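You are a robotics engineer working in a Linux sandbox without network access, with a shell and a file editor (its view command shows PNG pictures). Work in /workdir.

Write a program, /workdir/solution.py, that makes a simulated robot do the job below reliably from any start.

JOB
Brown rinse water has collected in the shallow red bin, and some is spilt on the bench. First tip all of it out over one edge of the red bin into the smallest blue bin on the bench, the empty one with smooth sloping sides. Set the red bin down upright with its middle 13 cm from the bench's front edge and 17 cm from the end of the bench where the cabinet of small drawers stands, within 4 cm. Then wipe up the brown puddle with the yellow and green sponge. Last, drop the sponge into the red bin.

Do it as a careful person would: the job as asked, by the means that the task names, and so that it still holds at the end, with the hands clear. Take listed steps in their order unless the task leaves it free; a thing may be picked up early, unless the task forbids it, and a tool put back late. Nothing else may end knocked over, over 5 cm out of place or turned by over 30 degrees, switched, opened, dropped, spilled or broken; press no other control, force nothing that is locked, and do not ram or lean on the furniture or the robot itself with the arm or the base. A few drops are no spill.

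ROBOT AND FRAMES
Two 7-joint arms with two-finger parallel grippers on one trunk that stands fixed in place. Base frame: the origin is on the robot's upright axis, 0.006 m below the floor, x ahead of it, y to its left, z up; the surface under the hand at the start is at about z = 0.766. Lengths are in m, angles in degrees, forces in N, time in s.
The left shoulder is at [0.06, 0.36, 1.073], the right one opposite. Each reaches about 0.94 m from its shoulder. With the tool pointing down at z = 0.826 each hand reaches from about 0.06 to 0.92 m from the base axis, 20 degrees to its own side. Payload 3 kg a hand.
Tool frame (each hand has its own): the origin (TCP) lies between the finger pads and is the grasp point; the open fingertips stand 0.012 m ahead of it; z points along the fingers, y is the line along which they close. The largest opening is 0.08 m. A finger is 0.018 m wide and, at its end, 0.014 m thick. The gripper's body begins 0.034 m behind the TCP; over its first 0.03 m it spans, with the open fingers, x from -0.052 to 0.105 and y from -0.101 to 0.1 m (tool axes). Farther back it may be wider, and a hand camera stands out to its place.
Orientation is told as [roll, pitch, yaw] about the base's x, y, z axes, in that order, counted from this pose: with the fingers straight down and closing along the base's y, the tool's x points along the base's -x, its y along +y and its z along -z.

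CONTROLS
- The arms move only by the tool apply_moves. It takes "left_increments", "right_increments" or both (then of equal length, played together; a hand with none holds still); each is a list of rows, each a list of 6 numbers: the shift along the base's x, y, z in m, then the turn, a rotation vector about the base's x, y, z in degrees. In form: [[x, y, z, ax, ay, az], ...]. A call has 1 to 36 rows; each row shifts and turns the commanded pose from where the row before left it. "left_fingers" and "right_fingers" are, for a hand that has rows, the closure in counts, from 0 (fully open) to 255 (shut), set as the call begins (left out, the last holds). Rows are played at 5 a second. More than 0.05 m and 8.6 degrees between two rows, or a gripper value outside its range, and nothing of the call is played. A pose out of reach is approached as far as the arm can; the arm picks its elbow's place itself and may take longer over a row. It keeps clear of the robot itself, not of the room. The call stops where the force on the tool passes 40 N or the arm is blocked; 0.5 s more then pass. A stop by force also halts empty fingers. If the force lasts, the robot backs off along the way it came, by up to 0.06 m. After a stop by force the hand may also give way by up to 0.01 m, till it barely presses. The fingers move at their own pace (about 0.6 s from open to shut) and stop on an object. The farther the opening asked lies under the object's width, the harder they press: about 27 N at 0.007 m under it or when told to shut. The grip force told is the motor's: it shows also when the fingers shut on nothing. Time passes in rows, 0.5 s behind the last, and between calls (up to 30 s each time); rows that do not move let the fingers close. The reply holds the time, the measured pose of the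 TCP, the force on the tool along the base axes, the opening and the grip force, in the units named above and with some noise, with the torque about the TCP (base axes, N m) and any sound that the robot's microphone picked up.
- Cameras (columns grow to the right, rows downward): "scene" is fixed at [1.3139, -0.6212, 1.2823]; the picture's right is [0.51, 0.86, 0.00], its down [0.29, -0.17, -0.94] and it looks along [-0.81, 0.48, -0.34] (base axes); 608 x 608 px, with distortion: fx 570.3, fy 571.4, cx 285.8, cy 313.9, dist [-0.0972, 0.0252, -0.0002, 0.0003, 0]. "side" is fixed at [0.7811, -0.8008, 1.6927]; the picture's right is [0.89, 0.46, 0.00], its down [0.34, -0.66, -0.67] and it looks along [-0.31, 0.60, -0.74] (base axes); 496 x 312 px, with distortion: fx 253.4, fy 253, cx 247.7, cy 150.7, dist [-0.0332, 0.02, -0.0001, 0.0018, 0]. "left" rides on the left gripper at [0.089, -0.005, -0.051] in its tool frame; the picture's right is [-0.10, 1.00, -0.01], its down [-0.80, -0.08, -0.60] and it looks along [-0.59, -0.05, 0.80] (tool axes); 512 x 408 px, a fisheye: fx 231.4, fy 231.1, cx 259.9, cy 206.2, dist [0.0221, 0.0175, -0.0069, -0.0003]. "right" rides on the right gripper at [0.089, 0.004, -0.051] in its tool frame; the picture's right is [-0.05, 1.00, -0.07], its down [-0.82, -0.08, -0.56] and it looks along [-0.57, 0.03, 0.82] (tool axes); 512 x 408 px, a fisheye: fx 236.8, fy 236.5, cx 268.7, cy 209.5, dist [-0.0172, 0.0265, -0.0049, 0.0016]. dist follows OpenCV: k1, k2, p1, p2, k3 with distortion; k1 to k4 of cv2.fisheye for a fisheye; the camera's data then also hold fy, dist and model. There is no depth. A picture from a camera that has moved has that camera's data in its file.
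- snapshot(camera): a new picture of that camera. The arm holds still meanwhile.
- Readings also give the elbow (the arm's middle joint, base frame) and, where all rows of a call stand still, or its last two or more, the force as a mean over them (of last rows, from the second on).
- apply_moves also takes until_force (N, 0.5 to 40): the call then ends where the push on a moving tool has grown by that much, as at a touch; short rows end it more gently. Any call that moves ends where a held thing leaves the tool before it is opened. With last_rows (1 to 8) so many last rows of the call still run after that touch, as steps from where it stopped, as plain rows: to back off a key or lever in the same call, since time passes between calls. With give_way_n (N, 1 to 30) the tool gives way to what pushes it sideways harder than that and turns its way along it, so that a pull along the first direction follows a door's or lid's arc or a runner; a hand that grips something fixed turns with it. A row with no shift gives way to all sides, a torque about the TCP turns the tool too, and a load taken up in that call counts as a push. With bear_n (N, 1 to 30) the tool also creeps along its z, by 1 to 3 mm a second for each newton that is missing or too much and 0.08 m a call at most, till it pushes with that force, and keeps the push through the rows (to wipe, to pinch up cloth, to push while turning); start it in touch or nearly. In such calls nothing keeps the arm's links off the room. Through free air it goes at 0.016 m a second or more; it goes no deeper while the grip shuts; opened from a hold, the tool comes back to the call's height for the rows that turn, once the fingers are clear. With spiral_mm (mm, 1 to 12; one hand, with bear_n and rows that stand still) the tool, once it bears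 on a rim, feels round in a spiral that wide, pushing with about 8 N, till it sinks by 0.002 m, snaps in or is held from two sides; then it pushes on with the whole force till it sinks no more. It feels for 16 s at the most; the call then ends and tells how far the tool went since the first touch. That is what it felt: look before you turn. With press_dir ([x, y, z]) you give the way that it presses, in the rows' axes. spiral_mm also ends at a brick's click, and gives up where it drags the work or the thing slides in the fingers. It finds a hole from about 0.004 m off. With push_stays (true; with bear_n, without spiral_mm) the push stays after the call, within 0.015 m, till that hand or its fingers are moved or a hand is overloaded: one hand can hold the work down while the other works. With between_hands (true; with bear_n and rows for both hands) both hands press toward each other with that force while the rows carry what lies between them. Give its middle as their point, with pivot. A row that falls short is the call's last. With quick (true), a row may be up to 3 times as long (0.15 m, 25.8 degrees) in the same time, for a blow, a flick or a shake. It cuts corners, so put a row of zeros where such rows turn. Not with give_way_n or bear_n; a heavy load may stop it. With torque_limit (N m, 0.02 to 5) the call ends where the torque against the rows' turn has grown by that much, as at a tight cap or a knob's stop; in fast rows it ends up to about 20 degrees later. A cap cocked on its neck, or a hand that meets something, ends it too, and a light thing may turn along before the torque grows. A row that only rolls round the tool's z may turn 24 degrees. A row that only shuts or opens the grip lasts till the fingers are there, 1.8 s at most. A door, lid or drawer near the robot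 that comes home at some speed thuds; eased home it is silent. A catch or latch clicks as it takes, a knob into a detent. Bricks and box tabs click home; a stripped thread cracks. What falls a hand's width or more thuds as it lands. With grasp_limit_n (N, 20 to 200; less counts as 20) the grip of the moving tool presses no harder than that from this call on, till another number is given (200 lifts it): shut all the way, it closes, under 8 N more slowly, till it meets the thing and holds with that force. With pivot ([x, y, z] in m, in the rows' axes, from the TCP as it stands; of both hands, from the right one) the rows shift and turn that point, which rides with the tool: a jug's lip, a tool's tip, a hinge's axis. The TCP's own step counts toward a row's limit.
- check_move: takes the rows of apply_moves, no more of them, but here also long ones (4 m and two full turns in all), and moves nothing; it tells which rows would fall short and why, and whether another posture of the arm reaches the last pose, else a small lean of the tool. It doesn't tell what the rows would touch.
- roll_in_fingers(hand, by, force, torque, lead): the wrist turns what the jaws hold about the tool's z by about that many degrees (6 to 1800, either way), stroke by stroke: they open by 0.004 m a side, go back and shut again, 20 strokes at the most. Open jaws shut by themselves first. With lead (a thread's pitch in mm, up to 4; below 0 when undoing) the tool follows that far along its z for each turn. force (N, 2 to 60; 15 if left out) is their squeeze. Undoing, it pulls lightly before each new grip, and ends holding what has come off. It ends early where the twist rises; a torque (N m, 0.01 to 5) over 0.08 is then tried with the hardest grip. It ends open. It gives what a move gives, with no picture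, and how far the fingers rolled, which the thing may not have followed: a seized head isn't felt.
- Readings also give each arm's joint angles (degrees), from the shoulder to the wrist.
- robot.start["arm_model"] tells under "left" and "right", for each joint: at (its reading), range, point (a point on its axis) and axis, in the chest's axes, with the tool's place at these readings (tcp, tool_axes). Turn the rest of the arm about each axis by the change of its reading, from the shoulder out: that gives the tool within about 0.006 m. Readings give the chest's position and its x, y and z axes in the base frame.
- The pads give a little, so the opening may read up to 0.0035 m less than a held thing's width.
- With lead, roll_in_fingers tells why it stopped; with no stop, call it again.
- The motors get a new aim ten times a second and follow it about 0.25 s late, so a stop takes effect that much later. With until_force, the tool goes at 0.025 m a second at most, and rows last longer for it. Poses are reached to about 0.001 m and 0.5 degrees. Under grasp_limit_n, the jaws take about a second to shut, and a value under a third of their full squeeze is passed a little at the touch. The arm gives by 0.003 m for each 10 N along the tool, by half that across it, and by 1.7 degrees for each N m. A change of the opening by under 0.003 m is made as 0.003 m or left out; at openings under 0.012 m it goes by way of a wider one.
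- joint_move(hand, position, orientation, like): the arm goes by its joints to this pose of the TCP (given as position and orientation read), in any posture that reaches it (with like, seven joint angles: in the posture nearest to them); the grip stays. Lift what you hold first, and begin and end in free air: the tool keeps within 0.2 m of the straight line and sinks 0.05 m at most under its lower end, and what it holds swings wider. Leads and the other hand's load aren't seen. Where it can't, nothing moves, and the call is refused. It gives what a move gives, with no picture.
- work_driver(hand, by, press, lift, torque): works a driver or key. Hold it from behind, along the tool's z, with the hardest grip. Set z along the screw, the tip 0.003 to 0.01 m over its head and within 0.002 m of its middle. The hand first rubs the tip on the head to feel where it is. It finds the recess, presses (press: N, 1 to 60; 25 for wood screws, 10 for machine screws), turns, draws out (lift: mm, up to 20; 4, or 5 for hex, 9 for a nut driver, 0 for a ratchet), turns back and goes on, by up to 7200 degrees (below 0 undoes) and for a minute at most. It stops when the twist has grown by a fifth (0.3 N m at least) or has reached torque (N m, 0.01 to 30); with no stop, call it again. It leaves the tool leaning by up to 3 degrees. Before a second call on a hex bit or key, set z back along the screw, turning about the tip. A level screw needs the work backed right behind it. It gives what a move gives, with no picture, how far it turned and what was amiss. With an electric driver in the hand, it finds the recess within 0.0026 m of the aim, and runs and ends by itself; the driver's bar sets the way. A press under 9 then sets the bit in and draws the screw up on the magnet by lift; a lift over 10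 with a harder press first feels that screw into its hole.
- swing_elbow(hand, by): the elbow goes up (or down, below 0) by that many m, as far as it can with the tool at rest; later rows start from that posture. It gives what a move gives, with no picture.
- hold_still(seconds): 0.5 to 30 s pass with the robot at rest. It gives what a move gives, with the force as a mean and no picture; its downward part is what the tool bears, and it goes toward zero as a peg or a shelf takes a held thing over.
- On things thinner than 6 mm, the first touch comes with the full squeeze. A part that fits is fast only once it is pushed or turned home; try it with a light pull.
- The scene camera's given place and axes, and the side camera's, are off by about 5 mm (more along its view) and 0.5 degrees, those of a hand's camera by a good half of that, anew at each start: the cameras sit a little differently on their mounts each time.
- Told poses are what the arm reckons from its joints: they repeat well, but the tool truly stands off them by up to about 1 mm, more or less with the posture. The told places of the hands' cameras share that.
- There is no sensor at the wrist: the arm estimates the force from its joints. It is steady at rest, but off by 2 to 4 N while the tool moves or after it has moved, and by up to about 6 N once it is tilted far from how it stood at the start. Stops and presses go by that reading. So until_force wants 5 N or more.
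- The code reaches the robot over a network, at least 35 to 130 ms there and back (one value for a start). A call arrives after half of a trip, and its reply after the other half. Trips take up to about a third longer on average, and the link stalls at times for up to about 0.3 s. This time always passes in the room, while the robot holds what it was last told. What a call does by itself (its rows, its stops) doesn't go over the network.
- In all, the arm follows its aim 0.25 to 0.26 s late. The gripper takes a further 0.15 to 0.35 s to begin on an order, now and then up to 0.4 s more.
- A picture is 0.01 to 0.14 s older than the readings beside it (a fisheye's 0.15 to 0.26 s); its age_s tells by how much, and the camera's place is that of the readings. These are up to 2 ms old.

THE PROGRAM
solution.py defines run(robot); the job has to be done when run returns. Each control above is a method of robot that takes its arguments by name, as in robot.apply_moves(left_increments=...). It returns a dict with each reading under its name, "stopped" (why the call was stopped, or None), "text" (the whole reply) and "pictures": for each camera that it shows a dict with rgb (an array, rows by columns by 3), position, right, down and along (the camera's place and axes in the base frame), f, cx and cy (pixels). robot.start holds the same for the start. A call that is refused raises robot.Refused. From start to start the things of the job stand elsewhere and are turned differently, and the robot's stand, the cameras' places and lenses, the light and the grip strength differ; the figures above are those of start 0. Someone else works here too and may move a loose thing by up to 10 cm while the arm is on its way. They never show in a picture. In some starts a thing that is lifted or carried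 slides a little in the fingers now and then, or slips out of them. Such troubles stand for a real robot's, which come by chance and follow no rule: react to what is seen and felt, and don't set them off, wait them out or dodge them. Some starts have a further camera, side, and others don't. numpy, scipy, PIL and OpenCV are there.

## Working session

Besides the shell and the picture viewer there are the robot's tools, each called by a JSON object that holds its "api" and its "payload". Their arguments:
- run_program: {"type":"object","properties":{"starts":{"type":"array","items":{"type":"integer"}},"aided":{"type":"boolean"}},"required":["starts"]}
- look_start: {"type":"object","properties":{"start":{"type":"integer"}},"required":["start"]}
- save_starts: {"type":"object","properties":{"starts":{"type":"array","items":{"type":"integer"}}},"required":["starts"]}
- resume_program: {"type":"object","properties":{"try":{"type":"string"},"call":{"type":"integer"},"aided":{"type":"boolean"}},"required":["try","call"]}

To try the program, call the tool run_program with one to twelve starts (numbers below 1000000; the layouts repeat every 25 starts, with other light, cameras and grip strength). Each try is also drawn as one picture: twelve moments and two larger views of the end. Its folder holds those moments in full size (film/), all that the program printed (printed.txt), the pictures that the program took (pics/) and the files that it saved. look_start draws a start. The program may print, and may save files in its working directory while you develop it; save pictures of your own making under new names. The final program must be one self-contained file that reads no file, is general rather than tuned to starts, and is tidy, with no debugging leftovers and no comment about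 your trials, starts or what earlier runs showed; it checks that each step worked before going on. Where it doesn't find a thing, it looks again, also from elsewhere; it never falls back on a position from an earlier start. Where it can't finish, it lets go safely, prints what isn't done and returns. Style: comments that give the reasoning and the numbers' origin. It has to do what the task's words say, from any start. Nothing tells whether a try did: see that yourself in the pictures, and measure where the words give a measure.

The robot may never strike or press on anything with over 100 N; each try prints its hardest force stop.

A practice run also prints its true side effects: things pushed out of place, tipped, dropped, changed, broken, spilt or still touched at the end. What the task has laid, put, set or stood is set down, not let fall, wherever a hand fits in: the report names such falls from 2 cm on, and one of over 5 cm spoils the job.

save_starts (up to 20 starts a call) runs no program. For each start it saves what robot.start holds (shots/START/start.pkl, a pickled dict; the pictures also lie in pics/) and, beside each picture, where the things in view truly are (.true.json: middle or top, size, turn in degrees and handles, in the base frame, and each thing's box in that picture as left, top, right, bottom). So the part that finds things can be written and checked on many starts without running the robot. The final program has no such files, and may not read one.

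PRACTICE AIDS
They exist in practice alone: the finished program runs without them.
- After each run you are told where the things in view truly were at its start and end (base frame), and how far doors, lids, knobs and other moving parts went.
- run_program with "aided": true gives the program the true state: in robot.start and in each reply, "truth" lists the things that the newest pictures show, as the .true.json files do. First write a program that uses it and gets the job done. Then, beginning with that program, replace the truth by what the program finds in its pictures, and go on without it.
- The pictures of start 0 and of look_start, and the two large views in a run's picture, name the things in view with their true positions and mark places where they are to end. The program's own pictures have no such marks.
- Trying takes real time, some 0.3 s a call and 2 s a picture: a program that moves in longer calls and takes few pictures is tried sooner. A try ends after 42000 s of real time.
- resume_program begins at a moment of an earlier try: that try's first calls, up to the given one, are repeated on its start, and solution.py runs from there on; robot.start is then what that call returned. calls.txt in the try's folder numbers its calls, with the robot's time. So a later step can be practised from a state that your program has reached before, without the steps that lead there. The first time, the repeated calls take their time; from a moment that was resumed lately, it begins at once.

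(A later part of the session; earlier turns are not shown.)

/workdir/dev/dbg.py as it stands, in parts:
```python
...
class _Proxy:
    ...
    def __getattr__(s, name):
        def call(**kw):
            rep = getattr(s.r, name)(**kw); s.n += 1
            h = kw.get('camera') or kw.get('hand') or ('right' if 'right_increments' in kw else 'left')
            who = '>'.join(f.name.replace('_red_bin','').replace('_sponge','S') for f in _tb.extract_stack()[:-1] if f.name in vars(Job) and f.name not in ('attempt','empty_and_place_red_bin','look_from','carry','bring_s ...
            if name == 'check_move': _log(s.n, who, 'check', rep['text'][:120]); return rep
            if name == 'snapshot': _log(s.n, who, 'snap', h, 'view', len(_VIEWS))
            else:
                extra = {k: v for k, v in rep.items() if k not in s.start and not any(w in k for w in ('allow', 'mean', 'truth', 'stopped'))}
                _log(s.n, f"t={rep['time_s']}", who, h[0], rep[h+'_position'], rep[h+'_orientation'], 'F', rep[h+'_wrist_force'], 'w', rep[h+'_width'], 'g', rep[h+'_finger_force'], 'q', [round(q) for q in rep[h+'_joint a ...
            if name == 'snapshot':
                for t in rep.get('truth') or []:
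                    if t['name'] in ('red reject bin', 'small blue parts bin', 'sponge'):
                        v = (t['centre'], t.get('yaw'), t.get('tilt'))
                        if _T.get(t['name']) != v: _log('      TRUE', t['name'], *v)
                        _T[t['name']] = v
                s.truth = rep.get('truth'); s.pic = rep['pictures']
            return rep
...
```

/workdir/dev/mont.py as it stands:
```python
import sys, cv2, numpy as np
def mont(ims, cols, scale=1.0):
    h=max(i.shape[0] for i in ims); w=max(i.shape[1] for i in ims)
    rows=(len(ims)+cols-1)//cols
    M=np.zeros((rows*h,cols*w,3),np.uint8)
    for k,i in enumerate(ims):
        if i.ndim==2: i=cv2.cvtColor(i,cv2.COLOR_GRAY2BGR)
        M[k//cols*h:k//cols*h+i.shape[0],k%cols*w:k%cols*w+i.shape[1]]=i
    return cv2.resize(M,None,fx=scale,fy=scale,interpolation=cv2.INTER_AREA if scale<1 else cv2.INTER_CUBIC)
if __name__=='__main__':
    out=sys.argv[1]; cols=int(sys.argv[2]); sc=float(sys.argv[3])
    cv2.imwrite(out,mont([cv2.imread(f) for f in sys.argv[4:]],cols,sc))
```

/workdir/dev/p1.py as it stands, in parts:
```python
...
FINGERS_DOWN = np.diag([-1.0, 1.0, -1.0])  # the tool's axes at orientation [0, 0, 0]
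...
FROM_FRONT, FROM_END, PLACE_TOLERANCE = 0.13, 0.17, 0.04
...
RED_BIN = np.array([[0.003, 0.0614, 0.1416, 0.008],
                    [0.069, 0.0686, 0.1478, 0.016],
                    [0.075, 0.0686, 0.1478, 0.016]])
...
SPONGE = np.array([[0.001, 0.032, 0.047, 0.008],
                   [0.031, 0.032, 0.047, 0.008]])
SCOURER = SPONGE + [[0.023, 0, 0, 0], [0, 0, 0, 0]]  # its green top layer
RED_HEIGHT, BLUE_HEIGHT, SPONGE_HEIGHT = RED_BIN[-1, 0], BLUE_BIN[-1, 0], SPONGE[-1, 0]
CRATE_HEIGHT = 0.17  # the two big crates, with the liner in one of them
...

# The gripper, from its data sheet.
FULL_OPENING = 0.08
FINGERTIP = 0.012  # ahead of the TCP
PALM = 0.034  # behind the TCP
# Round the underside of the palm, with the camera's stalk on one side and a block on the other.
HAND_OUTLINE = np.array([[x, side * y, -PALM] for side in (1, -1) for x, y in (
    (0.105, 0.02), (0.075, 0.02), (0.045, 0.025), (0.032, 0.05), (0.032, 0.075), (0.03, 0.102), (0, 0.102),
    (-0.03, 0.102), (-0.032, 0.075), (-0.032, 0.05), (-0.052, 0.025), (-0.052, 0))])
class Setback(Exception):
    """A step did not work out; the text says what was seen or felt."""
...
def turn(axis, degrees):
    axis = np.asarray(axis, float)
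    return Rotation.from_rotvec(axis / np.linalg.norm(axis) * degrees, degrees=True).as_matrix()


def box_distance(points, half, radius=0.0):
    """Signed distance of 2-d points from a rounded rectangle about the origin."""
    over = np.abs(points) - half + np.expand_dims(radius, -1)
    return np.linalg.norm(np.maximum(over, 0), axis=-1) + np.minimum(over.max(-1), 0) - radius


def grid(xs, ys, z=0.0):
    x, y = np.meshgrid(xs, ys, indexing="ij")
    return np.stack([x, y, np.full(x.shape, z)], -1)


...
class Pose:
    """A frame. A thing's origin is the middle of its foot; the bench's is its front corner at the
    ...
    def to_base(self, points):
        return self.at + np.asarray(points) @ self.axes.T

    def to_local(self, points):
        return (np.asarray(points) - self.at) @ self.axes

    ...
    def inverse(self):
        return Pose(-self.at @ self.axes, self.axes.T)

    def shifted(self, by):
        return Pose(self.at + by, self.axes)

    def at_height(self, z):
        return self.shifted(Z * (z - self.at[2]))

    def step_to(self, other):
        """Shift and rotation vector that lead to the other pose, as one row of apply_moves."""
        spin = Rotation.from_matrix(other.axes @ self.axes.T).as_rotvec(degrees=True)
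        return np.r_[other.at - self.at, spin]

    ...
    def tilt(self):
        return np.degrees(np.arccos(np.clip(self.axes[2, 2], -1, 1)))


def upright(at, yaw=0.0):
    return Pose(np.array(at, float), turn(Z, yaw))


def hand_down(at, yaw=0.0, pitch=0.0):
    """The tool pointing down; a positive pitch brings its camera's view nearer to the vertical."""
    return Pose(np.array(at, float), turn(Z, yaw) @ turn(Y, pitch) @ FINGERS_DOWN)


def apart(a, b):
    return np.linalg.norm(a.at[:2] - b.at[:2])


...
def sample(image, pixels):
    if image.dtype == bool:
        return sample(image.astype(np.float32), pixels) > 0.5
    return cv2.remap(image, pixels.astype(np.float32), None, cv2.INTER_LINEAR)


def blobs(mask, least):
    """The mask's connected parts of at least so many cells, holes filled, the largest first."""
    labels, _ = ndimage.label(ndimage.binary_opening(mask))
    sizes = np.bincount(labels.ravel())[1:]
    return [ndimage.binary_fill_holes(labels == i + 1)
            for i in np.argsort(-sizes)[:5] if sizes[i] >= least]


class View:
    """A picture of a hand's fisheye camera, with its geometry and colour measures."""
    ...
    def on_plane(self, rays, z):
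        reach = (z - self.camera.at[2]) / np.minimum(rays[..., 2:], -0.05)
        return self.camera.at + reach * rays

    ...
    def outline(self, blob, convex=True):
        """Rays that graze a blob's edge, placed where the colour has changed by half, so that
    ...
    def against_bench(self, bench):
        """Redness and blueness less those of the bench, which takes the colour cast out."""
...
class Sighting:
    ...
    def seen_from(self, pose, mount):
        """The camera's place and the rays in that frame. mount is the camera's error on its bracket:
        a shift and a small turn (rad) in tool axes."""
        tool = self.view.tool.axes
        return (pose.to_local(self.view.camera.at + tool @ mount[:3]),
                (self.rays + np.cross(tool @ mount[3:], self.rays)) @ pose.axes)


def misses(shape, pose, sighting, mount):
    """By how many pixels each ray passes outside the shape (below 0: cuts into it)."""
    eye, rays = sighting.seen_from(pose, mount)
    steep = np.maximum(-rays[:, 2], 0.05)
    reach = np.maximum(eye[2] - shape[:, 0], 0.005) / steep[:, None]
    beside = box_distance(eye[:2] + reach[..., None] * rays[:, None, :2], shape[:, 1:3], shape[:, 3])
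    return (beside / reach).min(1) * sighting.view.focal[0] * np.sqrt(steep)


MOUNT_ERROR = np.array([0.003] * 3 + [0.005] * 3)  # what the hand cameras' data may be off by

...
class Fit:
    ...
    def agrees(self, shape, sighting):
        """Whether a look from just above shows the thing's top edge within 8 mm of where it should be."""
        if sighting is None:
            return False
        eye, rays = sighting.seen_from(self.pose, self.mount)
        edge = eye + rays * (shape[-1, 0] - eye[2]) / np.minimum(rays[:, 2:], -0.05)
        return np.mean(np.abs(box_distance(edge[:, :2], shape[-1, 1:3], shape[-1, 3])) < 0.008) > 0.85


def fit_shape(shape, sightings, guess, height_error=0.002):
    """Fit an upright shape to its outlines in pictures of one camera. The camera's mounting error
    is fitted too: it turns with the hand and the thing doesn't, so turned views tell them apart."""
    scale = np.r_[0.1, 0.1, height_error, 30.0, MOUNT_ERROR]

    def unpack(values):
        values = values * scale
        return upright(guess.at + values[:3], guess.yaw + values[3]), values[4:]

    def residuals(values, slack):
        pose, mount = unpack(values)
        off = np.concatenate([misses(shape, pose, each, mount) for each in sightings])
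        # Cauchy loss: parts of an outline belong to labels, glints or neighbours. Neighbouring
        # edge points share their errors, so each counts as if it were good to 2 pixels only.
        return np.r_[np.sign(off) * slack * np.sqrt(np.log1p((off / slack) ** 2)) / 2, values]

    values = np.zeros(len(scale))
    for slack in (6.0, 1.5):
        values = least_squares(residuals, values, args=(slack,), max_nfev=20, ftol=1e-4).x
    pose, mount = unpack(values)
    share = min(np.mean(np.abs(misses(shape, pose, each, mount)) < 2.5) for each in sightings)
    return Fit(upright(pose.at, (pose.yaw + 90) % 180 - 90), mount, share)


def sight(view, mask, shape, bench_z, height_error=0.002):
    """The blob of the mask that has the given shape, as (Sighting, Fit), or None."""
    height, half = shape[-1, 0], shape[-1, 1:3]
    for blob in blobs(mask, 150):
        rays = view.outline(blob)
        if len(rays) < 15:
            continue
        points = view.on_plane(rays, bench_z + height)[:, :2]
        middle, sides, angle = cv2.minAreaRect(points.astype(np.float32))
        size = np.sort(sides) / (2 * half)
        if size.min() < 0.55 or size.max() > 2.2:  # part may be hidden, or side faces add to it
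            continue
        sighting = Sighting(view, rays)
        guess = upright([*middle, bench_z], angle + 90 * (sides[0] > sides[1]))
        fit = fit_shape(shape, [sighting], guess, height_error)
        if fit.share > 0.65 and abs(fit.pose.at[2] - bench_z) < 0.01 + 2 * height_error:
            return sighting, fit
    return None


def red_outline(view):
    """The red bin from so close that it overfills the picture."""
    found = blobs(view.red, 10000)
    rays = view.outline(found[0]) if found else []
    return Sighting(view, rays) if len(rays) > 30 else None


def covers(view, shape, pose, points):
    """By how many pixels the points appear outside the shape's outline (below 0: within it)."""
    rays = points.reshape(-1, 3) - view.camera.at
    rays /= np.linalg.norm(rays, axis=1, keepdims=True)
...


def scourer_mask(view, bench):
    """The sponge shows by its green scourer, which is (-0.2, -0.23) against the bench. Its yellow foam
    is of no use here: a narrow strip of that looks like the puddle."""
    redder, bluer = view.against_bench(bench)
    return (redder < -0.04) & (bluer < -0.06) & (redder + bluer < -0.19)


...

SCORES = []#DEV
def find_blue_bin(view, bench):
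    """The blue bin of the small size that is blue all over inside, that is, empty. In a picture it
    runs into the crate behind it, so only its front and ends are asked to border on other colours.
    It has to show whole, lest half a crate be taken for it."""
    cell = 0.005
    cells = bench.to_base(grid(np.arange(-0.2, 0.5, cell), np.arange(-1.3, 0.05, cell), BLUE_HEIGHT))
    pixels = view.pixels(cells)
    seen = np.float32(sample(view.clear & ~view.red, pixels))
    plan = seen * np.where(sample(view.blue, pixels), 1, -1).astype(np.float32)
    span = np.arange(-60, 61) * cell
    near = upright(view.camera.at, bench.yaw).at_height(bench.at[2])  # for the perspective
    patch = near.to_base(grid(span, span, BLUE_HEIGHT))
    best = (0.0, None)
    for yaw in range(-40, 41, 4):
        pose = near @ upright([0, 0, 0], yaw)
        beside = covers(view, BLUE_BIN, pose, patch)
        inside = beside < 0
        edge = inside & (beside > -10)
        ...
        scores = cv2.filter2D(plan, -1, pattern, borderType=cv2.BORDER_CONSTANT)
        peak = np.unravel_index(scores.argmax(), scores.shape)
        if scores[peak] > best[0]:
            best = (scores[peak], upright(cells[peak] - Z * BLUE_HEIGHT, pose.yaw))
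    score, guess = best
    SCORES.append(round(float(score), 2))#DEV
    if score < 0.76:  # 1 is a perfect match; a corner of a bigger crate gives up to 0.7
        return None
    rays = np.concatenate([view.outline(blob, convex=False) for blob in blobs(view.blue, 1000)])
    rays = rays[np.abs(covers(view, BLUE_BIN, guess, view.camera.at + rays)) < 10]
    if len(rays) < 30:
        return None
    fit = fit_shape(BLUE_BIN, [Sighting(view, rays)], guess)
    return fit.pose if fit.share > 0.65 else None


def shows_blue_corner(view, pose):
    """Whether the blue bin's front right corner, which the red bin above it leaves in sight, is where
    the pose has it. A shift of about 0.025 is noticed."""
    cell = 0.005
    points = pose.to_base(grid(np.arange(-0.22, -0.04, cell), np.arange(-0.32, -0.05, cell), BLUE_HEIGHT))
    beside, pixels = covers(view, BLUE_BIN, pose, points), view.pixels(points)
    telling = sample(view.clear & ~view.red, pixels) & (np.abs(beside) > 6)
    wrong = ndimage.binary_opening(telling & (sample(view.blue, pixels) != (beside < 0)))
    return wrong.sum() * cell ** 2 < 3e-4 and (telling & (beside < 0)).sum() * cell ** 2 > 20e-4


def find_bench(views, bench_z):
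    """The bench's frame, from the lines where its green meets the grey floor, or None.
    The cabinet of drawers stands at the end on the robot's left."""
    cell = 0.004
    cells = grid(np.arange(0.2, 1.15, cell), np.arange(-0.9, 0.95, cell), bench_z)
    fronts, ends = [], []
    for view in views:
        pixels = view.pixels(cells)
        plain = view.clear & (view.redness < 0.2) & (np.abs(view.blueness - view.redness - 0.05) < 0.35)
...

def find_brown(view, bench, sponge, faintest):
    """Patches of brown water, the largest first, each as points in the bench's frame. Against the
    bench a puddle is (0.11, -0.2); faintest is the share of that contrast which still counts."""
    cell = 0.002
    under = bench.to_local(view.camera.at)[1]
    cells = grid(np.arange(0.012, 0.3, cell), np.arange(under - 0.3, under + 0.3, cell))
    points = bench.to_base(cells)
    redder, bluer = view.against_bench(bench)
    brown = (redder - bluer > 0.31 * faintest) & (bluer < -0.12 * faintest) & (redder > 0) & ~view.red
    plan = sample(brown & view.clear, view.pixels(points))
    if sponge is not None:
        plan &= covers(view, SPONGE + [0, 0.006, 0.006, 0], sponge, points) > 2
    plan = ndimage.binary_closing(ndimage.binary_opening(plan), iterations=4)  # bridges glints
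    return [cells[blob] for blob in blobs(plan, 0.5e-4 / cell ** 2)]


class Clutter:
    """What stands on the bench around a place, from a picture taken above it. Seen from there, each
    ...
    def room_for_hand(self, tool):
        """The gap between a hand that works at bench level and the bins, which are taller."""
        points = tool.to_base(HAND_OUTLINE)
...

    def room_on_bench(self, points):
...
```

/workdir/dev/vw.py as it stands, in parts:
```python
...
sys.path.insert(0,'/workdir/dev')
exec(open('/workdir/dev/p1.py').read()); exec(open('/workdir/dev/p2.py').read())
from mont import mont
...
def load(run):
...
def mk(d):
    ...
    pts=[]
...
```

```bash
cd /workdir && cp dev/p2.py dev/p2_old.py && python3 - <<'E'
s=open('dev/p1.py').read()
s=s.replace('''SCOURER = SPONGE + [[0.023, 0, 0, 0], [0, 0, 0, 0]]  # its green top layer
''','''# Its upper layer: the green scourer, 0.007 thick, or the yellow foam if it lies on its back.
SPONGE_TOPS = {"green": SPONGE + [[0.023, 0, 0, 0], [0, 0, 0, 0]],
               "yellow": SPONGE + [[0.007, 0, 0, 0], [0, 0, 0, 0]]}
''')
s=s.replace('''# The gripper, from its data sheet.
''','''# The robot, from its data sheet.
RIGHT_SHOULDER = np.array([0.06, -0.36, 1.073])
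''')
s=s.replace('''PALM = 0.034  # behind the TCP
''','''PALM = 0.034  # behind the TCP
OPEN_FINGERTIPS = np.array([[x, y, FINGERTIP] for x in (-0.01, 0.01) for y in (-0.055, 0.055)])
''')
s=s.replace("height_error=0.002","height_error=0.001")
s=s.replace("abs(fit.pose.at[2] - bench_z) < 0.01 + 2 * height_error","abs(fit.pose.at[2] - bench_z) < 0.01")
s=s.replace("def fit_shape(shape, sightings, guess, height_error=0.001):","def fit_shape(shape, sightings, guess):")
s=s.replace("    scale = np.r_[0.1, 0.1, height_error, 30.0, MOUNT_ERROR]","    scale = np.r_[0.1, 0.1, 0.001, 30.0, MOUNT_ERROR]  # what x, y, z, yaw and the mount may be off by")
s=s.replace("def sight(view, mask, shape, bench_z, height_error=0.001):","def sight(view, mask, shape, bench_z):").replace("guess, height_error)","guess)")
a=s.index('def scourer_mask'); b=s.index('SCORES = []')
s=s[:a]+'''def sponge_mask(view, bench, top):
    """Against the bench the scourer is (-0.2, -0.23) and the foam (0.45, -0.7). They are kept apart,
    since a narrow strip of foam beside the scourer looks like the puddle."""
    redder, bluer = view.against_bench(bench)
    if top == "yellow":
        return (redder > 0.2) & (bluer < -0.4) & ~view.red
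    return (redder < -0.04) & (bluer < -0.06) & (redder + bluer < -0.19)


def sight_sponge(view, bench, top):
    return sight(view, sponge_mask(view, bench, top), SPONGE_TOPS[top], bench.at[2])


def sponge_outline(view, bench, top):
    """The sponge from just above it: only the half nearer the camera, as the other one turns grey."""
    found = blobs(sponge_mask(view, bench, top), 2000)
    rays = view.outline(found[0]) if found else np.empty((0, 3))
    rays = rays[view.tool.to_local(view.on_plane(rays, bench.at[2] + SPONGE_HEIGHT))[:, 0] > 0.018]
    return Sighting(view, rays) if len(rays) > 30 else None


'''+s[b:]
# agrees: use all levels of the shape
a=s.index("def misses("); b=s.index("MOUNT_ERROR = ")
s=s[:a]+'''def passes(shape, pose, sighting, mount):
    """How far outside each level of the shape each ray passes, and how many pixels a metre is there."""
    eye, rays = sighting.seen_from(pose, mount)
    steep = np.maximum(-rays[:, 2:], 0.05)
    reach = np.maximum(eye[2] - shape[:, 0], 0.005) / steep
    beside = box_distance(eye[:2] + reach[..., None] * rays[:, None, :2], shape[:, 1:3], shape[:, 3])
    return beside, sighting.view.focal[0] * np.sqrt(steep) / reach


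def misses(shape, pose, sighting, mount):
    """By how many pixels each ray passes outside the shape (below 0: cuts into it)."""
    beside, scale = passes(shape, pose, sighting, mount)
    return (beside * scale).min(1)


'''+s[b:]
a=s.index('        """Whether a look from just above'); b=s.index("def fit_shape")
s=s[:a]+'''        """Whether a look from just above shows the thing's edges within 8 mm of where they should be."""
        if sighting is None:
            return False
        beside, _ = passes(shape, self.pose, sighting, self.mount)
        return np.mean(np.abs(beside.min(1)) < 0.008) > 0.85


'''+s[b:]
s=s.replace('def find_blue_bin(view, bench):','def find_blue_bin(view, bench, empty):')
s=s.replace('''    """The blue bin of the small size that is blue all over inside, that is, empty. In a picture it
    runs into''','''    """The blue bin of the small size; while empty it is blue all over inside. In a picture it runs
    into''')
s=s.replace('''    cell = 0.005
    cells = bench.to_base(grid(np.arange(-0.2, 0.5, cell), np.arange(-1.3''','''    blue = view.blue if empty else ndimage.binary_fill_holes(view.blue)
    cell = 0.005
    cells = bench.to_base(grid(np.arange(-0.2, 0.5, cell), np.arange(-1.3''')
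s=s.replace('''    seen = np.float32(sample(view.clear & ~view.red, pixels))
    plan = seen * np.where(sample(view.blue, pixels), 1, -1).astype(np.float32)
''','''    plan = np.float32(sample(view.clear & ~view.red, pixels) * np.where(sample(blue, pixels), 1, -1))
''').replace("blobs(view.blue, 1000)","blobs(blue, 1000)")
s=s.replace("A shift of about 0.025 is noticed","A shift of about 0.03 is noticed")
s=s.replace('''def find_bench(views''','''def shows_water_in(view, blue_bin):
    """Whether brown water lies in the blue bin: so shallow, it hides the floor's blue in patches."""
    floor = grid(np.arange(-0.06, 0.061, 0.004), np.arange(-0.11, 0.111, 0.004), 0.005)
    return np.mean(~sample(view.blue, view.pixels(blue_bin.to_base(floor)))) > 0.03


def find_bench(views''')
s=s.replace('''def find_brown(view''','''def find_bare_spot(view, bench):
    """A point of the bench's front strip near the camera where the hand can go down: nothing within 0.05
    of the fingers and no bin within 0.14, which is more than the palm and the camera stand out. Or None."""
    cell = 0.005
    cells = grid(np.arange(0.015, 0.35, cell), np.arange(-1.6, -0.02, cell))
    points = bench.to_base(cells)
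    pixels = view.pixels(points)
    redder, bluer = view.against_bench(bench)
    bare = view.clear & (np.abs(redder) < 0.13) & (np.abs(bluer) < 0.1)
    free = ((ndimage.distance_transform_edt(sample(bare, pixels)) * cell > 0.05)
            & (ndimage.distance_transform_edt(~sample(view.blue | view.red, pixels)) * cell > 0.14)
            & (np.abs(cells[..., 0] - 0.1) < 0.05) & (cells[..., 1] < -0.1))
    if not free.any():
        return None
    return min(points[free], key=lambda point: np.linalg.norm(point - view.camera.at))


def find_brown(view''')
s=s.replace("SPONGE + [0, 0.006, 0.006, 0], sponge, points) > 2","SPONGE + [0, 0.012, 0.012, 0], sponge, points) > 2  # squeezed, it bulges")
open('dev/p1.py','w').write(s)
E
cat > dev/p2.py <<'E'


# -------------------------------------------------------------------------------------- moving

ROW_TIME, ROWS_PER_CALL = 0.2, 36
ROW_SHIFT, ROW_TURN = 0.048, 8.4  # just under the most that a row may ask
TOUCH = 7.0  # the force reading is off by up to 4 N in motion


class Arm:
    def __init__(self, robot, side):
        self.robot, self.side = robot, side
        self._read(robot.start)

    def _read(self, reply):
        spin = Rotation.from_euler("xyz", reply[f"{self.side}_orientation"], degrees=True).as_matrix()
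        self.pose = Pose(np.array(reply[f"{self.side}_position"], float), spin @ FINGERS_DOWN)
        self.opening = reply[f"{self.side}_width"]
        self.squeeze = reply[f"{self.side}_finger_force"]
        return reply

    def look(self):
        return View(self.robot.snapshot(camera=self.side)["pictures"][self.side], self.pose, self.opening)

    def wait(self, seconds):
        self._read(self.robot.hold_still(seconds=seconds))

    def _play(self, rows, **options):
        """Play the rows; return why they were stopped, or None."""
        for part in np.array_split(np.array(rows), -(-len(rows) // ROWS_PER_CALL)):
            reply = self._read(self.robot.apply_moves(**{f"{self.side}_increments": part.tolist()}, **options))
            if reply["stopped"]:
                return reply["stopped"]
        return None

    def _rows(self, poses, speed, spin, eased):
        rows, last = [], self.pose
        shift, swing = min(speed * ROW_TIME, ROW_SHIFT), min(spin * ROW_TIME, ROW_TURN)
        for pose in poses:
            leg = last.step_to(pose)
            count = max(np.linalg.norm(leg[:3]) / shift, np.linalg.norm(leg[3:]) / swing, 1e-6)
            if eased:  # half a cosine, whose middle is pi / 2 times as fast as its mean
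                count = min(int(np.ceil(count * np.pi / 2)), ROWS_PER_CALL)  # a second call would jerk
                done = (1 - np.cos(np.linspace(0, np.pi, count + 1))) / 2
            else:
                done = np.linspace(0, 1, int(np.ceil(count)) + 1)
            rows.extend(np.diff(done)[:, None] * leg)
            last = pose
        return rows

    def move(self, *poses, speed=0.22, spin=40.0, eased=False, exact=True, **options):
        """Go through the poses on straight lines, at no more than speed m/s and spin degrees/s."""
        stopped = self._play(self._rows(poses, speed, spin, eased), **options)
        if stopped:
            raise Setback(f"the {self.side} hand {stopped}")
        short = self.pose.step_to(poses[-1])
        if exact and (np.linalg.norm(short[:3]) > 0.015 or np.linalg.norm(short[3:]) > 5):
            raise Setback(f"the {self.side} hand did not get to {poses[-1].at.round(3)}")

    def feel(self, pose, speed=0.025):
        """Go toward the pose, but only until something is touched; return whether that happened."""
        return bool(self._play(self._rows([pose], speed, 10.0, False), until_force=TOUCH))

    def grip(self, opening, settle=0.0, **options):
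        counts = int(round(255 * (1 - opening / FULL_OPENING)))
        rows = np.zeros((1 + round(settle / ROW_TIME), 6))
        self._play(rows, **{f"{self.side}_fingers": counts}, **options)

    def reaches(self, *poses):
        rows = [a.step_to(b).tolist() for a, b in zip((self.pose,) + poses, poses)]
        return "fall short" not in self.robot.check_move(**{f"{self.side}_increments": rows})["text"]

    def travel(self, pose, over, **options):
        """Go to the pose without coming below the height over on the way across. A wide turn is split,
        so that it goes by way of yaw 0: the wrist cannot go round the other way."""
        way = [self.pose.at_height(max(over, self.pose.at[2])), pose.at_height(max(over, pose.at[2])), pose]
        if abs(self.pose.yaw - pose.yaw) > 150:
            way.insert(1, hand_down((way[0].at + way[1].at) / 2, (self.pose.yaw + pose.yaw) / 2))
        self.move(*way, **options)


# ------------------------------------------------------------------------------------- the job

TRIES = 4
# The bench's height is told as about 0.766 and varies by 0.01; it is felt for over three times that.
ROUGH_BENCH_Z, BENCH_Z_RANGE = 0.766, 0.03
LEFT_ASIDE = (-0.1, 0.3, 0.42)  # from the red bin: it shows from there, and the right hand has room

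# The red bin is pinched in the middle of the long wall that faces the robot: nothing stands on that
# side, and the load's lever is only half the bin's width. The wall is 3 mm thick and its middle
# 0.0635 from the bin's. 0.025 under the rim the pads clear the lip and the palm keeps 9 mm off it.
RED_WALL = 0.003
RED_GRIP = hand_down([-0.0635, 0, RED_HEIGHT - 0.025], yaw=-90)
RED_SPOUT = np.array([0, 0.145, RED_HEIGHT])  # the middle of the short edge that the water leaves by
RED_CARRY = BLUE_HEIGHT + 0.045  # its foot above the bench
SCALE_MARGIN = 0.012  # of the 0.04 allowed, toward the front: the scale stands right behind the place

# Tipping over the short edge keeps the stream (0.12 wide) well within the blue bin's mouth (0.2).
# Rows: tilt, the spout's place along the blue bin, its height above the bench. The spout sinks to
# the rim's level as soon as the tilt allows, for a short fall. Upright walls drain past 90 degrees.
TIPPING = np.array([[0, 0.03, RED_CARRY + RED_HEIGHT],
                    [45, -0.03, BLUE_HEIGHT + 0.03],
                    [65, -0.03, BLUE_HEIGHT + 0.005],
                    [106, -0.03, BLUE_HEIGHT + 0.005]])

# The sponge is pinched across its width, with the fingertips above the ring gauges' 0.014 and so
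# well clear of the bench in wiping. Squashed to this opening it pushes back with about 6 N.
SPONGE_GRIP_HEIGHT, SPONGE_OPENING = FINGERTIP + 0.016, 0.036
WIPE_PRESS = 0.005  # the foam gives about 1 mm for each newton
HAND_ROOM = 0.008  # the least gap between the hand and a bin


class Job:
    def __init__(self, robot):
        self.troubles = (Setback, robot.Refused)
        self.left, self.right = Arm(robot, "left"), Arm(robot, "right")
        self.bench = self.red_bin = self.blue_bin = self.sponge = None  # where they were last seen
        self.sponge_top = "green"
        self.sponge_in_hand = self.puddle = None

    @property
    def bench_z(self):
        return ROUGH_BENCH_Z if self.bench is None else self.bench.at[2]

    @property
    def above_all(self):
        """A height of the TCP at which the fingers, even with the sponge, pass over the crates."""
        return self.bench_z + CRATE_HEIGHT + 0.05

    def look_from(self, arm, pose):
        arm.travel(pose, self.above_all, exact=False)
        return arm.look()

    # ---- finding things

    def survey(self):
        """Find the bench's edges by sight and its height by touch: a camera that sits a few millimetres
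        off along the tool would misjudge the height by as much, and with it every grip."""
        views = []
        for arm, x, y in ((self.left, 0.56, 0.42), (self.right, 0.56, -0.35),
                          (self.left, 0.5, 0.58), (self.right, 0.5, -0.55), (self.right, 0.6, -0.15)):
            views.append(self.look_from(arm, hand_down([x, y, self.bench_z + 0.35], pitch=25)))
            rough = find_bench(views, self.bench_z) if arm is self.right else None
            spot = rough and find_bare_spot(views[-1], rough)
            if spot is not None:
                break
        else:
            raise Setback("the bench's edges, or a bare spot on it, are not to be seen")
        probe = hand_down(spot + Z * FINGERTIP)
        self.right.grip(0.02)
        self.right.travel(probe.shifted(Z * 2 * BENCH_Z_RANGE), self.above_all)
        touched = self.right.feel(probe.shifted(Z * -BENCH_Z_RANGE), speed=0.015)
        height = self.right.pose.at[2] - FINGERTIP
        self.right.move(self.right.pose.at_height(self.above_all), right_fingers=0)
        if not touched or height > ROUGH_BENCH_Z + BENCH_Z_RANGE / 2:
            raise Setback("the fingers did not come down on the bench")
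        self.bench = find_bench(views, height) or rough.at_height(height)

    def find_red_bin(self):
        """Look for the red bin from above; return its sighting."""
        places = [self.bench.to_base([x, y, 0]) for x, y in ((0.1, -0.2), (0.1, -0.4), (0.2, -0.1), (0, -0.2))]
        if self.red_bin is not None:
            places.insert(0, self.red_bin.at)
        for place in places:
            view = self.look_from(self.left, hand_down(place + Z * 0.3, pitch=28))
            found = sight(view, view.red, RED_BIN, self.bench_z)
            if found:
                self.red_bin = found[1].pose
                return found[0]
        raise Setback("the red bin is not to be seen standing upright on the bench")

    def find_blue_bin(self, empty):
        """Look for the small blue bin from above the bench's front strip; return the view of it."""
        places = [self.bench.to_base([x, y, 0]) for x, y in ((0.13, -0.66), (0.13, -0.82), (0.2, -0.56), (0.1, -1))]
        if self.blue_bin is not None:
            places.insert(0, self.blue_bin.at - Y * 0.05)
        for place in places:
            view = self.look_from(self.right, hand_down(place + Z * 0.42, pitch=20))
            found = find_blue_bin(view, self.bench, empty)
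            if found:
                self.blue_bin = found
                return view
        raise Setback("the small blue bin is not to be seen")

    def find_sponge(self):
        """Look for the sponge from above the bench's front strip; return its sighting."""
        beside = self.bench.to_local(self.blue_bin.at)[1]
        places = [self.bench.to_base([0.2, beside - gap, 0]) for gap in (0.42, 0.3, 0.6, 0.75)]
        if self.sponge is not None:
            places.insert(0, self.sponge.at + X * 0.02)
        for place in places:
            view = self.look_from(self.right, hand_down(place + Z * 0.26, pitch=20))
            for top in SPONGE_TOPS:
                found = sight_sponge(view, self.bench, top)
                if found:
                    self.sponge, self.sponge_top = found[1].pose, top
                    return found[0]
        raise Setback("the sponge is not to be seen lying on the bench")

    # ---- the red bin

    def holds_red_bin(self):
        return RED_WALL / 2 < self.left.opening < 3 * RED_WALL and self.left.squeeze > 10

    def aim_at_red_bin(self):
        """Bring the open fingers over the red bin's wall, by three views from ever nearer. If they
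        disagree, the bin has been moved meanwhile."""
        for _ in range(TRIES):
            sightings = [self.find_red_bin()]
            view = self.look_from(self.left, self.red_bin @ hand_down([0, 0.05, RED_HEIGHT + 0.18], -90))
            found = sight(view, view.red, RED_BIN, self.bench_z)
            if not found or apart(found[1].pose, self.red_bin) > 0.02:
                continue
            sightings.append(found[0])
            fit = fit_shape(RED_BIN, sightings, found[1].pose)
            self.left.grip(0.03)
            self.left.move((fit.pose @ RED_GRIP).at_height(self.bench_z + RED_HEIGHT + FINGERTIP + 0.015))
            close = red_outline(self.left.look())
            if close:
                fit = fit_shape(RED_BIN, sightings + [close], fit.pose.at_height(self.bench_z))
                if fit.share > 0.7:
                    return fit
        raise Setback("the views of the red bin do not agree")

    def centre_wall(self):
        """Fingers that shut on a wall 2 mm off their middle jerk the bin, and drops fly. So the hand first
        creeps to either side by the gap that the nearly shut fingers leave, which eases the wall there."""
        self.left.grip(0.011)
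        middle = self.left.pose
        gap = middle.axes[:, 1] * (self.left.opening - RED_WALL) / 2
        for pose in (middle.shifted(gap), middle.shifted(-gap), middle):
            self.left.move(pose, speed=0.008, eased=True)

    def take_red_bin(self):
        fit = self.aim_at_red_bin()
        self.red_bin = fit.pose.at_height(self.bench_z)
        if self.left.feel(self.red_bin @ RED_GRIP):
            raise Setback("the fingers met something on the way to the red bin's wall")
        if not fit.agrees(RED_BIN, red_outline(self.left.look())):
            raise Setback("the red bin's wall is not between the fingers")
        self.centre_wall()
        self.left.grip(0.0, grasp_limit_n=60)  # above their full squeeze; a limit makes them shut slowly
        if not self.holds_red_bin():
            raise Setback("the fingers did not get the red bin's wall")
        self.carry(self.red_bin.shifted(Z * RED_CARRY), speed=0.08)

    def carry(self, *poses, speed=0.12, spin=15.0, eased=True):
        """Move the held red bin through these poses of its own."""
        self.left.move(*(pose @ RED_GRIP for pose in poses), speed=speed, spin=spin, eased=eased)
        if not self.holds_red_bin():
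            raise Setback("the red bin has left the fingers")

    def tipped(self, tilt):
        """The red bin's pose over the blue bin at this tilt."""
        along, height = (np.interp(tilt, TIPPING[:, 0], TIPPING[:, column]) for column in (1, 2))
        axes = self.blue_bin.axes @ turn(X, -tilt)
        spout = self.blue_bin.at_height(self.bench_z).to_base([0, along, height])
        return Pose(spout - axes @ RED_SPOUT, axes)

    @property
    def held_red_bin(self):
        return self.left.pose @ RED_GRIP.inverse()

    def tip(self, to, rate):
        now = self.held_red_bin.tilt
        tilts = np.linspace(now, to, int(abs(to - now) / (rate * ROW_TIME)) + 2)[1:]
        self.carry(*map(self.tipped, tilts), speed=0.2, spin=40.0, eased=False)

    def empty_red_bin(self):
        if not self.holds_red_bin():
            self.take_red_bin()
        self.find_blue_bin(empty=self.blue_bin is None)
        # From here the right hand still sees the blue bin, clear of the red one's rising end.
        watch = self.blue_bin.at + self.bench.axes @ [-0.14, -0.45, 0.45]
        self.right.move(Pose(watch, turn(X, 30) @ FINGERS_DOWN))
        self.carry(self.tipped(0))
        if not shows_blue_corner(self.right.look(), self.blue_bin):
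            raise Setback("the blue bin is not under the red one")
        self.tip(45, rate=12.0)
        self.tip(TIPPING[-1, 0], rate=6.0)  # slowly, so that the water runs and does not gush
        self.left.wait(3.0)  # the last of it drips off
        self.tip(0, rate=25.0)
        self.carry(self.red_place.shifted(Z * RED_CARRY), speed=0.22, spin=25.0)
        view = self.find_blue_bin(empty=False)
        if not shows_water_in(view, self.blue_bin):
            raise Setback("no water shows in the blue bin")

    def set_down(self, place):
        """Stand the held red bin on the bench and let go of it. The last 0.035 go by touch, which also
        allows for a bin that has sagged in the fingers."""
        self.carry(place.shifted(Z * RED_CARRY))
        self.carry(place.shifted(Z * 0.035), speed=0.15)
        touched = self.left.feel((place @ RED_GRIP).shifted(Z * -0.012), speed=0.015)
        if not touched or self.held_red_bin.at[2] > place.at[2] + 0.03:
            raise Setback("the red bin did not come down on the bench")
        self.red_bin = place
        self.left.grip(0.03)
        self.left.move(self.left.pose.at_height(self.above_all), speed=0.12)

    @property
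    def red_place(self):
        return self.bench @ upright([FROM_FRONT - SCALE_MARGIN, -FROM_END, 0])

    def red_bin_is_placed(self):
        """Measure it; 0.015 of the tolerance is kept for the errors of measuring."""
        self.find_red_bin()
        return apart(self.red_bin, self.bench @ upright([FROM_FRONT, -FROM_END, 0])) < PLACE_TOLERANCE - 0.015

    def place_red_bin(self):
        if not self.holds_red_bin():
            if self.red_bin_is_placed():
                return
            self.take_red_bin()
        self.set_down(self.red_place)
        if not self.red_bin_is_placed():
            raise Setback("the red bin stands off its place")

    # ---- the sponge

    def holds_sponge(self):
        return (self.sponge_in_hand is not None and self.right.squeeze > 2
                and abs(self.right.opening - SPONGE_OPENING) < 0.012)

    def sponge_grip(self, sponge, clutter):
        """The best grip across the sponge. Where a bin is in the way, the hand goes askew or off the
        middle, by as much as the open fingers and the foam allow."""
        options = []
        for yaw in sponge.yaw + np.array([-90, 90]):
            for skew in range(-15, 16, 5):
                for shift in np.arange(-0.015, 0.016, 0.005):
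                    if -95 < yaw + skew < 165:  # the wrist's range here
                        grip = hand_down(sponge.to_base([0, shift, 0]), yaw + skew)
                        grip = grip.at_height(self.bench_z + SPONGE_GRIP_HEIGHT)
                        tight = max(0.0, 3 - clutter.room_for_hand(grip) / HAND_ROOM)
                        cost = (skew / 15) ** 2 + (shift / 0.015) ** 2 + tight ** 2 + abs(yaw - 90) / 900
                        options.append((cost, grip))
        return min(options, key=lambda option: option[0])[1]

    def drag_sponge_clear(self, clutter):
        """For a sponge that lies too near a bin to be gripped: press the fingertips into it, with the hand
        turned as it has room, and draw it toward the front, where the bench is free."""
        presses = [hand_down(self.sponge.to_base([x, y, SPONGE_HEIGHT + FINGERTIP - 0.012]), yaw)
                   for yaw in range(-90, 151, 10) for x in (0, -0.012, 0.012) for y in (0, -0.015, 0.015)]
        press = max(presses, key=clutter.room_for_hand)
        pulls = [self.bench.axes @ turn(Z, way) @ X * 0.06 for way in range(90, 271, 30)]
        pulls = [pull for pull in pulls if self.bench.to_local(self.sponge.at + pull)[0] > 0.06
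                 and clutter.room_for_hand(press.shifted(pull)) > HAND_ROOM]
        if not pulls or clutter.room_for_hand(press) < HAND_ROOM / 2:
            raise Setback("there is no room for the hand at the sponge")
        pull = max(pulls, key=lambda by: clutter.room_for_hand(self.sponge_grip(self.sponge.shifted(by), clutter)))
        self.right.grip(0.015)
        self.right.travel(press.shifted(Z * 0.03), self.above_all)
        self.right.feel(press)
        self.right.move(self.right.pose.shifted(pull), speed=0.04)
        self.right.move(self.right.pose.at_height(self.above_all))
        self.sponge = self.sponge.shifted(pull)

    def aim_at_sponge(self):
        """Bring the open fingers over the sponge, by three views as for the red bin; return the grip."""
        for _ in range(TRIES):
            if self.right.opening < FULL_OPENING - 0.005:
                self.right.grip(FULL_OPENING)
            first = self.find_sponge()
            top, shape = self.sponge_top, SPONGE_TOPS[self.sponge_top]
            clutter = Clutter(first.view, self.bench, self.blue_bin)
            grip = self.sponge_grip(self.sponge, clutter)
            if clutter.room_for_hand(grip) < HAND_ROOM:
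                self.drag_sponge_clear(clutter)
                continue
            found = sight_sponge(self.look_from(self.right, grip.shifted(Z * 0.13)), self.bench, top)
            if not found or apart(found[1].pose, self.sponge) > 0.018:
                continue
            fit = fit_shape(shape, [first, found[0]], found[1].pose)
            grip = grip.shifted((fit.pose.at - self.sponge.at) * [1, 1, 0])
            self.sponge = fit.pose.at_height(self.bench_z)
            self.right.move(grip.at_height(self.bench_z + SPONGE_HEIGHT + FINGERTIP + 0.012), speed=0.08)
            if fit.agrees(shape, sponge_outline(self.right.look(), self.bench, top)):
                return grip
        raise Setback("the views of the sponge do not agree")

    def take_sponge(self):
        self.sponge_in_hand = None
        grip = self.aim_at_sponge()
        if self.right.feel(grip):
            if self.right.pose.at[2] > grip.at[2] + 0.004:
                raise Setback("the fingers met something on the way to the sponge")
            self.right.move(self.right.pose.shifted(Z * 0.003))  # off the top of a ring gauge
        self.right.grip(SPONGE_OPENING, settle=0.6)  # on foam the fingers overshoot and come back
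        self.sponge_in_hand = self.right.pose.inverse() @ self.sponge
        if not self.holds_sponge():
            raise Setback("the fingers did not get the sponge")
        self.bring_sponge(self.right.pose.shifted(Z * 0.03), speed=0.08)

    def bring_sponge(self, *poses, **options):
        self.right.move(*poses, **options)
        if not self.holds_sponge():
            raise Setback("the sponge has left the fingers")

    def look_for_brown(self, place, faintest):
        """A view of this place on the bench, past the end of the held sponge, and the brown in it."""
        pose = self.bench @ hand_down([place[0], place[1] + 0.055, CRATE_HEIGHT + 0.05], 90)
        view = self.look_from(self.right, pose)
        if not self.holds_sponge():
            raise Setback("the sponge has left the fingers")
        return view, find_brown(view, self.bench, view.tool @ self.sponge_in_hand, faintest)

    def find_puddle(self):
        """The puddle's middle in the bench's frame. Anything under 0.025 across is a mere drop."""
        beside = self.bench.to_local(self.blue_bin.at)[1]
        for gap in (0.24, 0.4, 0.56, 0.72):
            _, patches = self.look_for_brown([0.12, beside - gap], faintest=0.4)
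            if patches and np.ptp(patches[0], axis=0).max() > 0.025:
                return patches[0].mean(0)
        raise Setback("the puddle is not to be seen")

    def wipe_over(self, wet, clutter, press):
        """Strokes square to the front edge, with the sponge broadside on. The hand then shows its narrow
        side to the blue bin, and the fingers' flats push the sponge along."""
        (near, right, _), (far, left, _) = wet.min(0), wet.max(0)
        half_width, half_length = SPONGE[-1, 1:3]

        def tool(x, y, z):
            pose = self.bench @ hand_down([x, y, z], 90)
            return pose.shifted(-pose.axes @ self.sponge_in_hand.at)

        # A lane through the middle, then two or more whose outer sides overlap the water's by 0.02.
        spread = max((left - right) / 2 + 0.02 - half_length, 0.008)
        lanes = (left + right) / 2 + np.r_[0, np.linspace(-spread, spread, 2 + int(spread / 0.025))]
        # The sponge is set down behind the water, as far as there is room, and stays on the bench.
        start, end = far + half_width + 0.012, max(near - 0.005, half_width + 0.01)
        heel = grid(np.linspace(0.5, 1, 3) * half_width, np.linspace(-1, 1, 15) * (half_length + spread))
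        while start > far - half_width / 2 and (
                clutter.room_on_bench(self.bench.to_base(heel + [start, lanes[0], 0])) < 0.006
                or clutter.room_for_hand(tool(start, lanes[1], 0)) < HAND_ROOM):
            start -= 0.004
        for index in range(len(lanes)):
            while min(clutter.room_for_hand(tool(x, lanes[index], 0)) for x in np.linspace(start, end, 4)) < HAND_ROOM:
                lanes[index] -= 0.002
                if lanes[index] < right - half_length:
                    raise Setback("there is no room for the hand at the puddle")
        self.bring_sponge(tool(start, lanes[0], 0).at_height(self.right.pose.at[2]))
        self.bring_sponge(tool(start, lanes[0], 0.015), speed=0.15)
        self.bring_sponge(tool(start, lanes[0], -press), speed=0.025)
        back = min(start, far + 0.015)
        self.bring_sponge(*(tool(x, y, -press) for y in lanes for x in (back, end, back)), speed=0.06)
        self.bring_sponge(self.right.pose.shifted(Z * 0.03), speed=0.06)

    def wipe(self):
        if not self.holds_sponge():
            self.take_sponge()
        if self.puddle is None:
            self.puddle = self.find_puddle()
        for count in range(TRIES):
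            view, patches = self.look_for_brown(self.puddle, faintest=0.25)
            wet = [patch for patch in patches if np.linalg.norm(patch.mean(0) - self.puddle) < 0.08]
            if not wet:
                return
            self.wipe_over(np.concatenate(wet), Clutter(view, self.bench, self.blue_bin), WIPE_PRESS + 0.001 * count)
        raise Setback("brown water still shows on the bench")

    def drop_pose(self):
        """Where to let go: with the hand 0.01 above the rim. The red bin stands at the edge of the right
        arm's reach, so the sponge goes in toward its near end, with the hand leaning as little as will do."""
        for lean, along in ((0, 0.06), (12, 0.07), (22, 0.07), (32, 0.07), (42, 0.07), (52, 0.08)):
            target = self.red_bin.to_base([0, -along, 0])
            outward = (target - RIGHT_SHOULDER) * [1, 1, 0]
            outward /= np.linalg.norm(outward)
            axes = turn(np.cross(outward, Z), lean) @ hand_down(target, self.red_bin.yaw + 90).axes
            lowest = (np.r_[HAND_OUTLINE, OPEN_FINGERTIPS] @ axes[2]).min()
            pose = Pose(target - axes @ self.sponge_in_hand.to_base(Z * SPONGE_HEIGHT / 2), axes)
            pose = pose.at_height(self.bench_z + RED_HEIGHT + 0.01 - lowest)
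            spare = pose.shifted(outward * 0.012)
            if self.right.reaches(spare.at_height(self.above_all), spare):
                break
        return pose

    def sponge_is_in_red_bin(self):
        """Whether 10 of the sponge's 60 square centimetres show in the red bin's mouth."""
        view = self.find_red_bin().view
        cell = 0.004
        mouth = grid(np.arange(-0.056, 0.057, cell), np.arange(-0.136, 0.137, cell), RED_HEIGHT)
        sponge = sponge_mask(view, self.bench, "green") | sponge_mask(view, self.bench, "yellow")
        return sample(sponge, view.pixels(self.red_bin.to_base(mouth))).sum() * cell ** 2 > 10e-4

    def withdraw_right_hand(self):
        """Back to its own side, which leaves the air above the red bin to the left hand."""
        self.right.travel(self.bench @ hand_down([0.15, self.puddle[1], CRATE_HEIGHT + 0.05], 90), self.above_all)

    def drop_sponge(self):
        self.withdraw_right_hand()
        self.place_red_bin()
        if not self.holds_sponge():
            if self.sponge_is_in_red_bin():
                return
            self.take_sponge()
            self.withdraw_right_hand()
        self.left.move(Pose(self.red_bin.at + LEFT_ASIDE, turn(X, -25) @ FINGERS_DOWN), exact=False)
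        pose = self.drop_pose()
        self.bring_sponge(pose.at_height(self.above_all), eased=True)
        if not shows_red_bin_at(self.left.look(), self.red_bin):
            raise Setback("the red bin is not under the sponge")
        self.bring_sponge(pose, speed=0.08)
        self.right.grip(FULL_OPENING)
        self.withdraw_right_hand()
        if not self.sponge_is_in_red_bin():
            raise Setback("the sponge is not in the red bin")

    # ---- recovering

    def make_safe(self):
        """After a setback: the red bin back where it stood, and the hands up in free air."""
        if self.holds_red_bin():
            if self.held_red_bin.tilt > 10:
                self.tip(0, rate=15.0)
            else:
                self.carry(self.held_red_bin.at_height(self.bench_z + RED_CARRY))
            self.set_down(self.red_bin)
        if self.left.opening < 0.02:
            self.left.grip(0.03)
        for arm in (self.left, self.right):
            if arm.pose.at[2] < self.above_all - 0.01:
                arm.move(arm.pose.at_height(self.above_all), speed=0.1, exact=False)

    def let_go(self):
        """On giving up: what the hands hold goes back to where it was taken from."""
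        self.make_safe()
        if self.holds_sponge():
            grip = self.sponge @ self.sponge_in_hand.inverse()
            self.right.travel(grip.shifted(Z * 0.03), self.above_all)
            self.right.feel(grip)
            self.right.grip(FULL_OPENING)
            self.right.move(grip.at_height(self.above_all))

    def attempt(self, step, name):
        """Each step begins by looking how things stand, so it can simply be tried again."""
        for count in range(TRIES):
            try:
                if count:
                    self.make_safe()
                step()
                return True
            except self.troubles as trouble:
                print(f"Trying to {name}: {trouble}.")
        return False


def run(robot):
    job = Job(robot)
    steps = [(job.survey, "find the bench"),
             (job.empty_red_bin, "tip the water into the blue bin"),
             (job.place_red_bin, "set the red bin down at its place"),
             (job.wipe, "wipe up the puddle"),
             (job.drop_sponge, "drop the sponge into the red bin"),
             (job.place_red_bin, "see that the red bin is still at its place")]
    while steps and job.attempt(*steps[0]):
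        steps.pop(0)
    if not steps:
        print("The job is done.")
        return
    try:
        job.let_go()
    except job.troubles as trouble:
        print(f"Trying to let go: {trouble}.")
    print(f"Not done: {'; '.join(name for _, name in steps)}.")
E
python3 - <<'E'
s=open('/workdir/dev/p1.py').read()
s=s.replace('''def sponge_mask(view''','''def shows_red_bin_at(view, pose):
    """Whether the red bin, which a hand may partly hide, shows within its expected outline and not
    beside it. A shift of about 0.02 is noticed."""
    points = pose.to_base(grid(np.arange(-0.2, 0.2, 0.005), np.arange(-0.28, 0.28, 0.005), RED_HEIGHT))
    red = ndimage.binary_opening(sample(view.red, view.pixels(points)))
    found, beside = blobs(red, 400), covers(view, RED_BIN, pose, points)
    return bool(found) and np.mean(beside[found[0]] > 6) < 0.02


def sponge_mask(view''')
open('/workdir/dev/p1.py','w').write(s)
s=open('/workdir/dev/dbg.py').read()
s=s.replace("rep = getattr(s.r, name)(**kw); s.n += 1","_t0 = _tm.time(); rep = getattr(s.r, name)(**kw); s.n += 1; s.took = _tm.time() - _t0")
s=s.replace('''f"t={rep['time_s']}"''','''f"t={rep['time_s']} ({s.took:.0f})"''')
open('/workdir/dev/dbg.py','w').write(s)
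E
cat > /tmp/a.py <<'E'
exec(open('/workdir/dev/vw.py').read())
import glob,os,time
ims=[]
for path in sorted(glob.glob('/workdir/runs/009*')+glob.glob('/workdir/runs/010*')):
    run=os.path.basename(path); D=load(run)
    t=next(t for d in D for t in d[5] or [] if t['name']=='packing bench front'); B=upright(t['top'],t['yaw']+90)@upright([-.13,.975,0])
    v=mk(D[1]); sp=find_bare_spot(v,B)
    k=[i for i,d in enumerate(D) if d[2]=='right' and abs(d[3][1][2,1])>.4][0]; v2=mk(D[k-1]); a=find_blue_bin(v2,B,True); b=find_blue_bin(v2,B,False)
    floor = grid(np.arange(-0.06, 0.061, 0.004), np.arange(-0.11, 0.111, 0.004), 0.005); bl=sample(v2.blueness-v2.redness,v2.pixels(a.to_base(floor)))
    e=mk(D[-1]); ar=None
    if D[-1][2]=='left':
        R=sight(e,e.red,RED_BIN,B.at[2])[1].pose; cell=.004; mouth = grid(np.arange(-0.056, 0.057, cell), np.arange(-0.136, 0.137, cell), RED_HEIGHT)
        ar=[round(sample(sponge_mask(e,B,c), e.pixels(R.to_base(mouth))).sum()*.16) for c in SPONGE_TOPS]
    print(run,None if sp is None else B.to_local(sp)[:2].round(2),SCORES[-2:],round(apart(a,b),4),np.percentile(bl,[1,50]).round(2),ar)
E
python3 /tmp/a.py
```

```text
009_start1 [ 0.14 -0.97] [0.92, 0.92] 0.0 [0.92 1.1 ] [39, 0]
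009_start10 [ 0.06 -0.98] [0.92, 0.92] 0.0 [0.85 1.01] [38, 0]
009_start4 [ 0.06 -0.98] [0.95, 0.95] 0.0 [0.83 0.98] None
010_start50 [ 0.14 -0.96] [0.89, 0.89] 0.0 [0.91 1.11] [34, 0]
010_start52 [ 0.06 -0.98] [0.92, 0.92] 0.0 [0.94 1.12] [35, 0]
010_start53 [ 0.15 -0.96] [0.94, 0.94] 0.0 [0.84 1.04] [33, 0]
010_start54 [ 0.06 -0.98] [0.97, 0.97] 0.0 [0.66 0.81] [32, 0]
010_start55 [ 0.15 -0.96] [0.88, 0.88] 0.0 [0.84 1.01] [36, 0]
010_start56 [ 0.06 -0.99] [0.95, 0.95] 0.0 [0.91 1.14] [33, 0]
010_start57 [ 0.14 -0.96] [0.95, 0.95] 0.0 [0.78 0.95] [34, 0]
010_start58 [ 0.14 -0.98] [0.89, 0.89] 0.0 [0.81 0.93] [33, 0]
010_start59 [ 0.05 -0.98] [0.92, 0.92] 0.0 [0.92 1.12] [33, 0]
010_start60 [ 0.06 -0.98] [0.89, 0.89] 0.0 [1.01 1.19] [33, 0]
010_start61 [ 0.06 -0.98] [0.93, 0.93] 0.0 [0.9  1.03] [26, 0]
010_start62 [ 0.15 -0.96] [0.89, 0.89] 0.0 [0.85 1.01] [27, 0]
```

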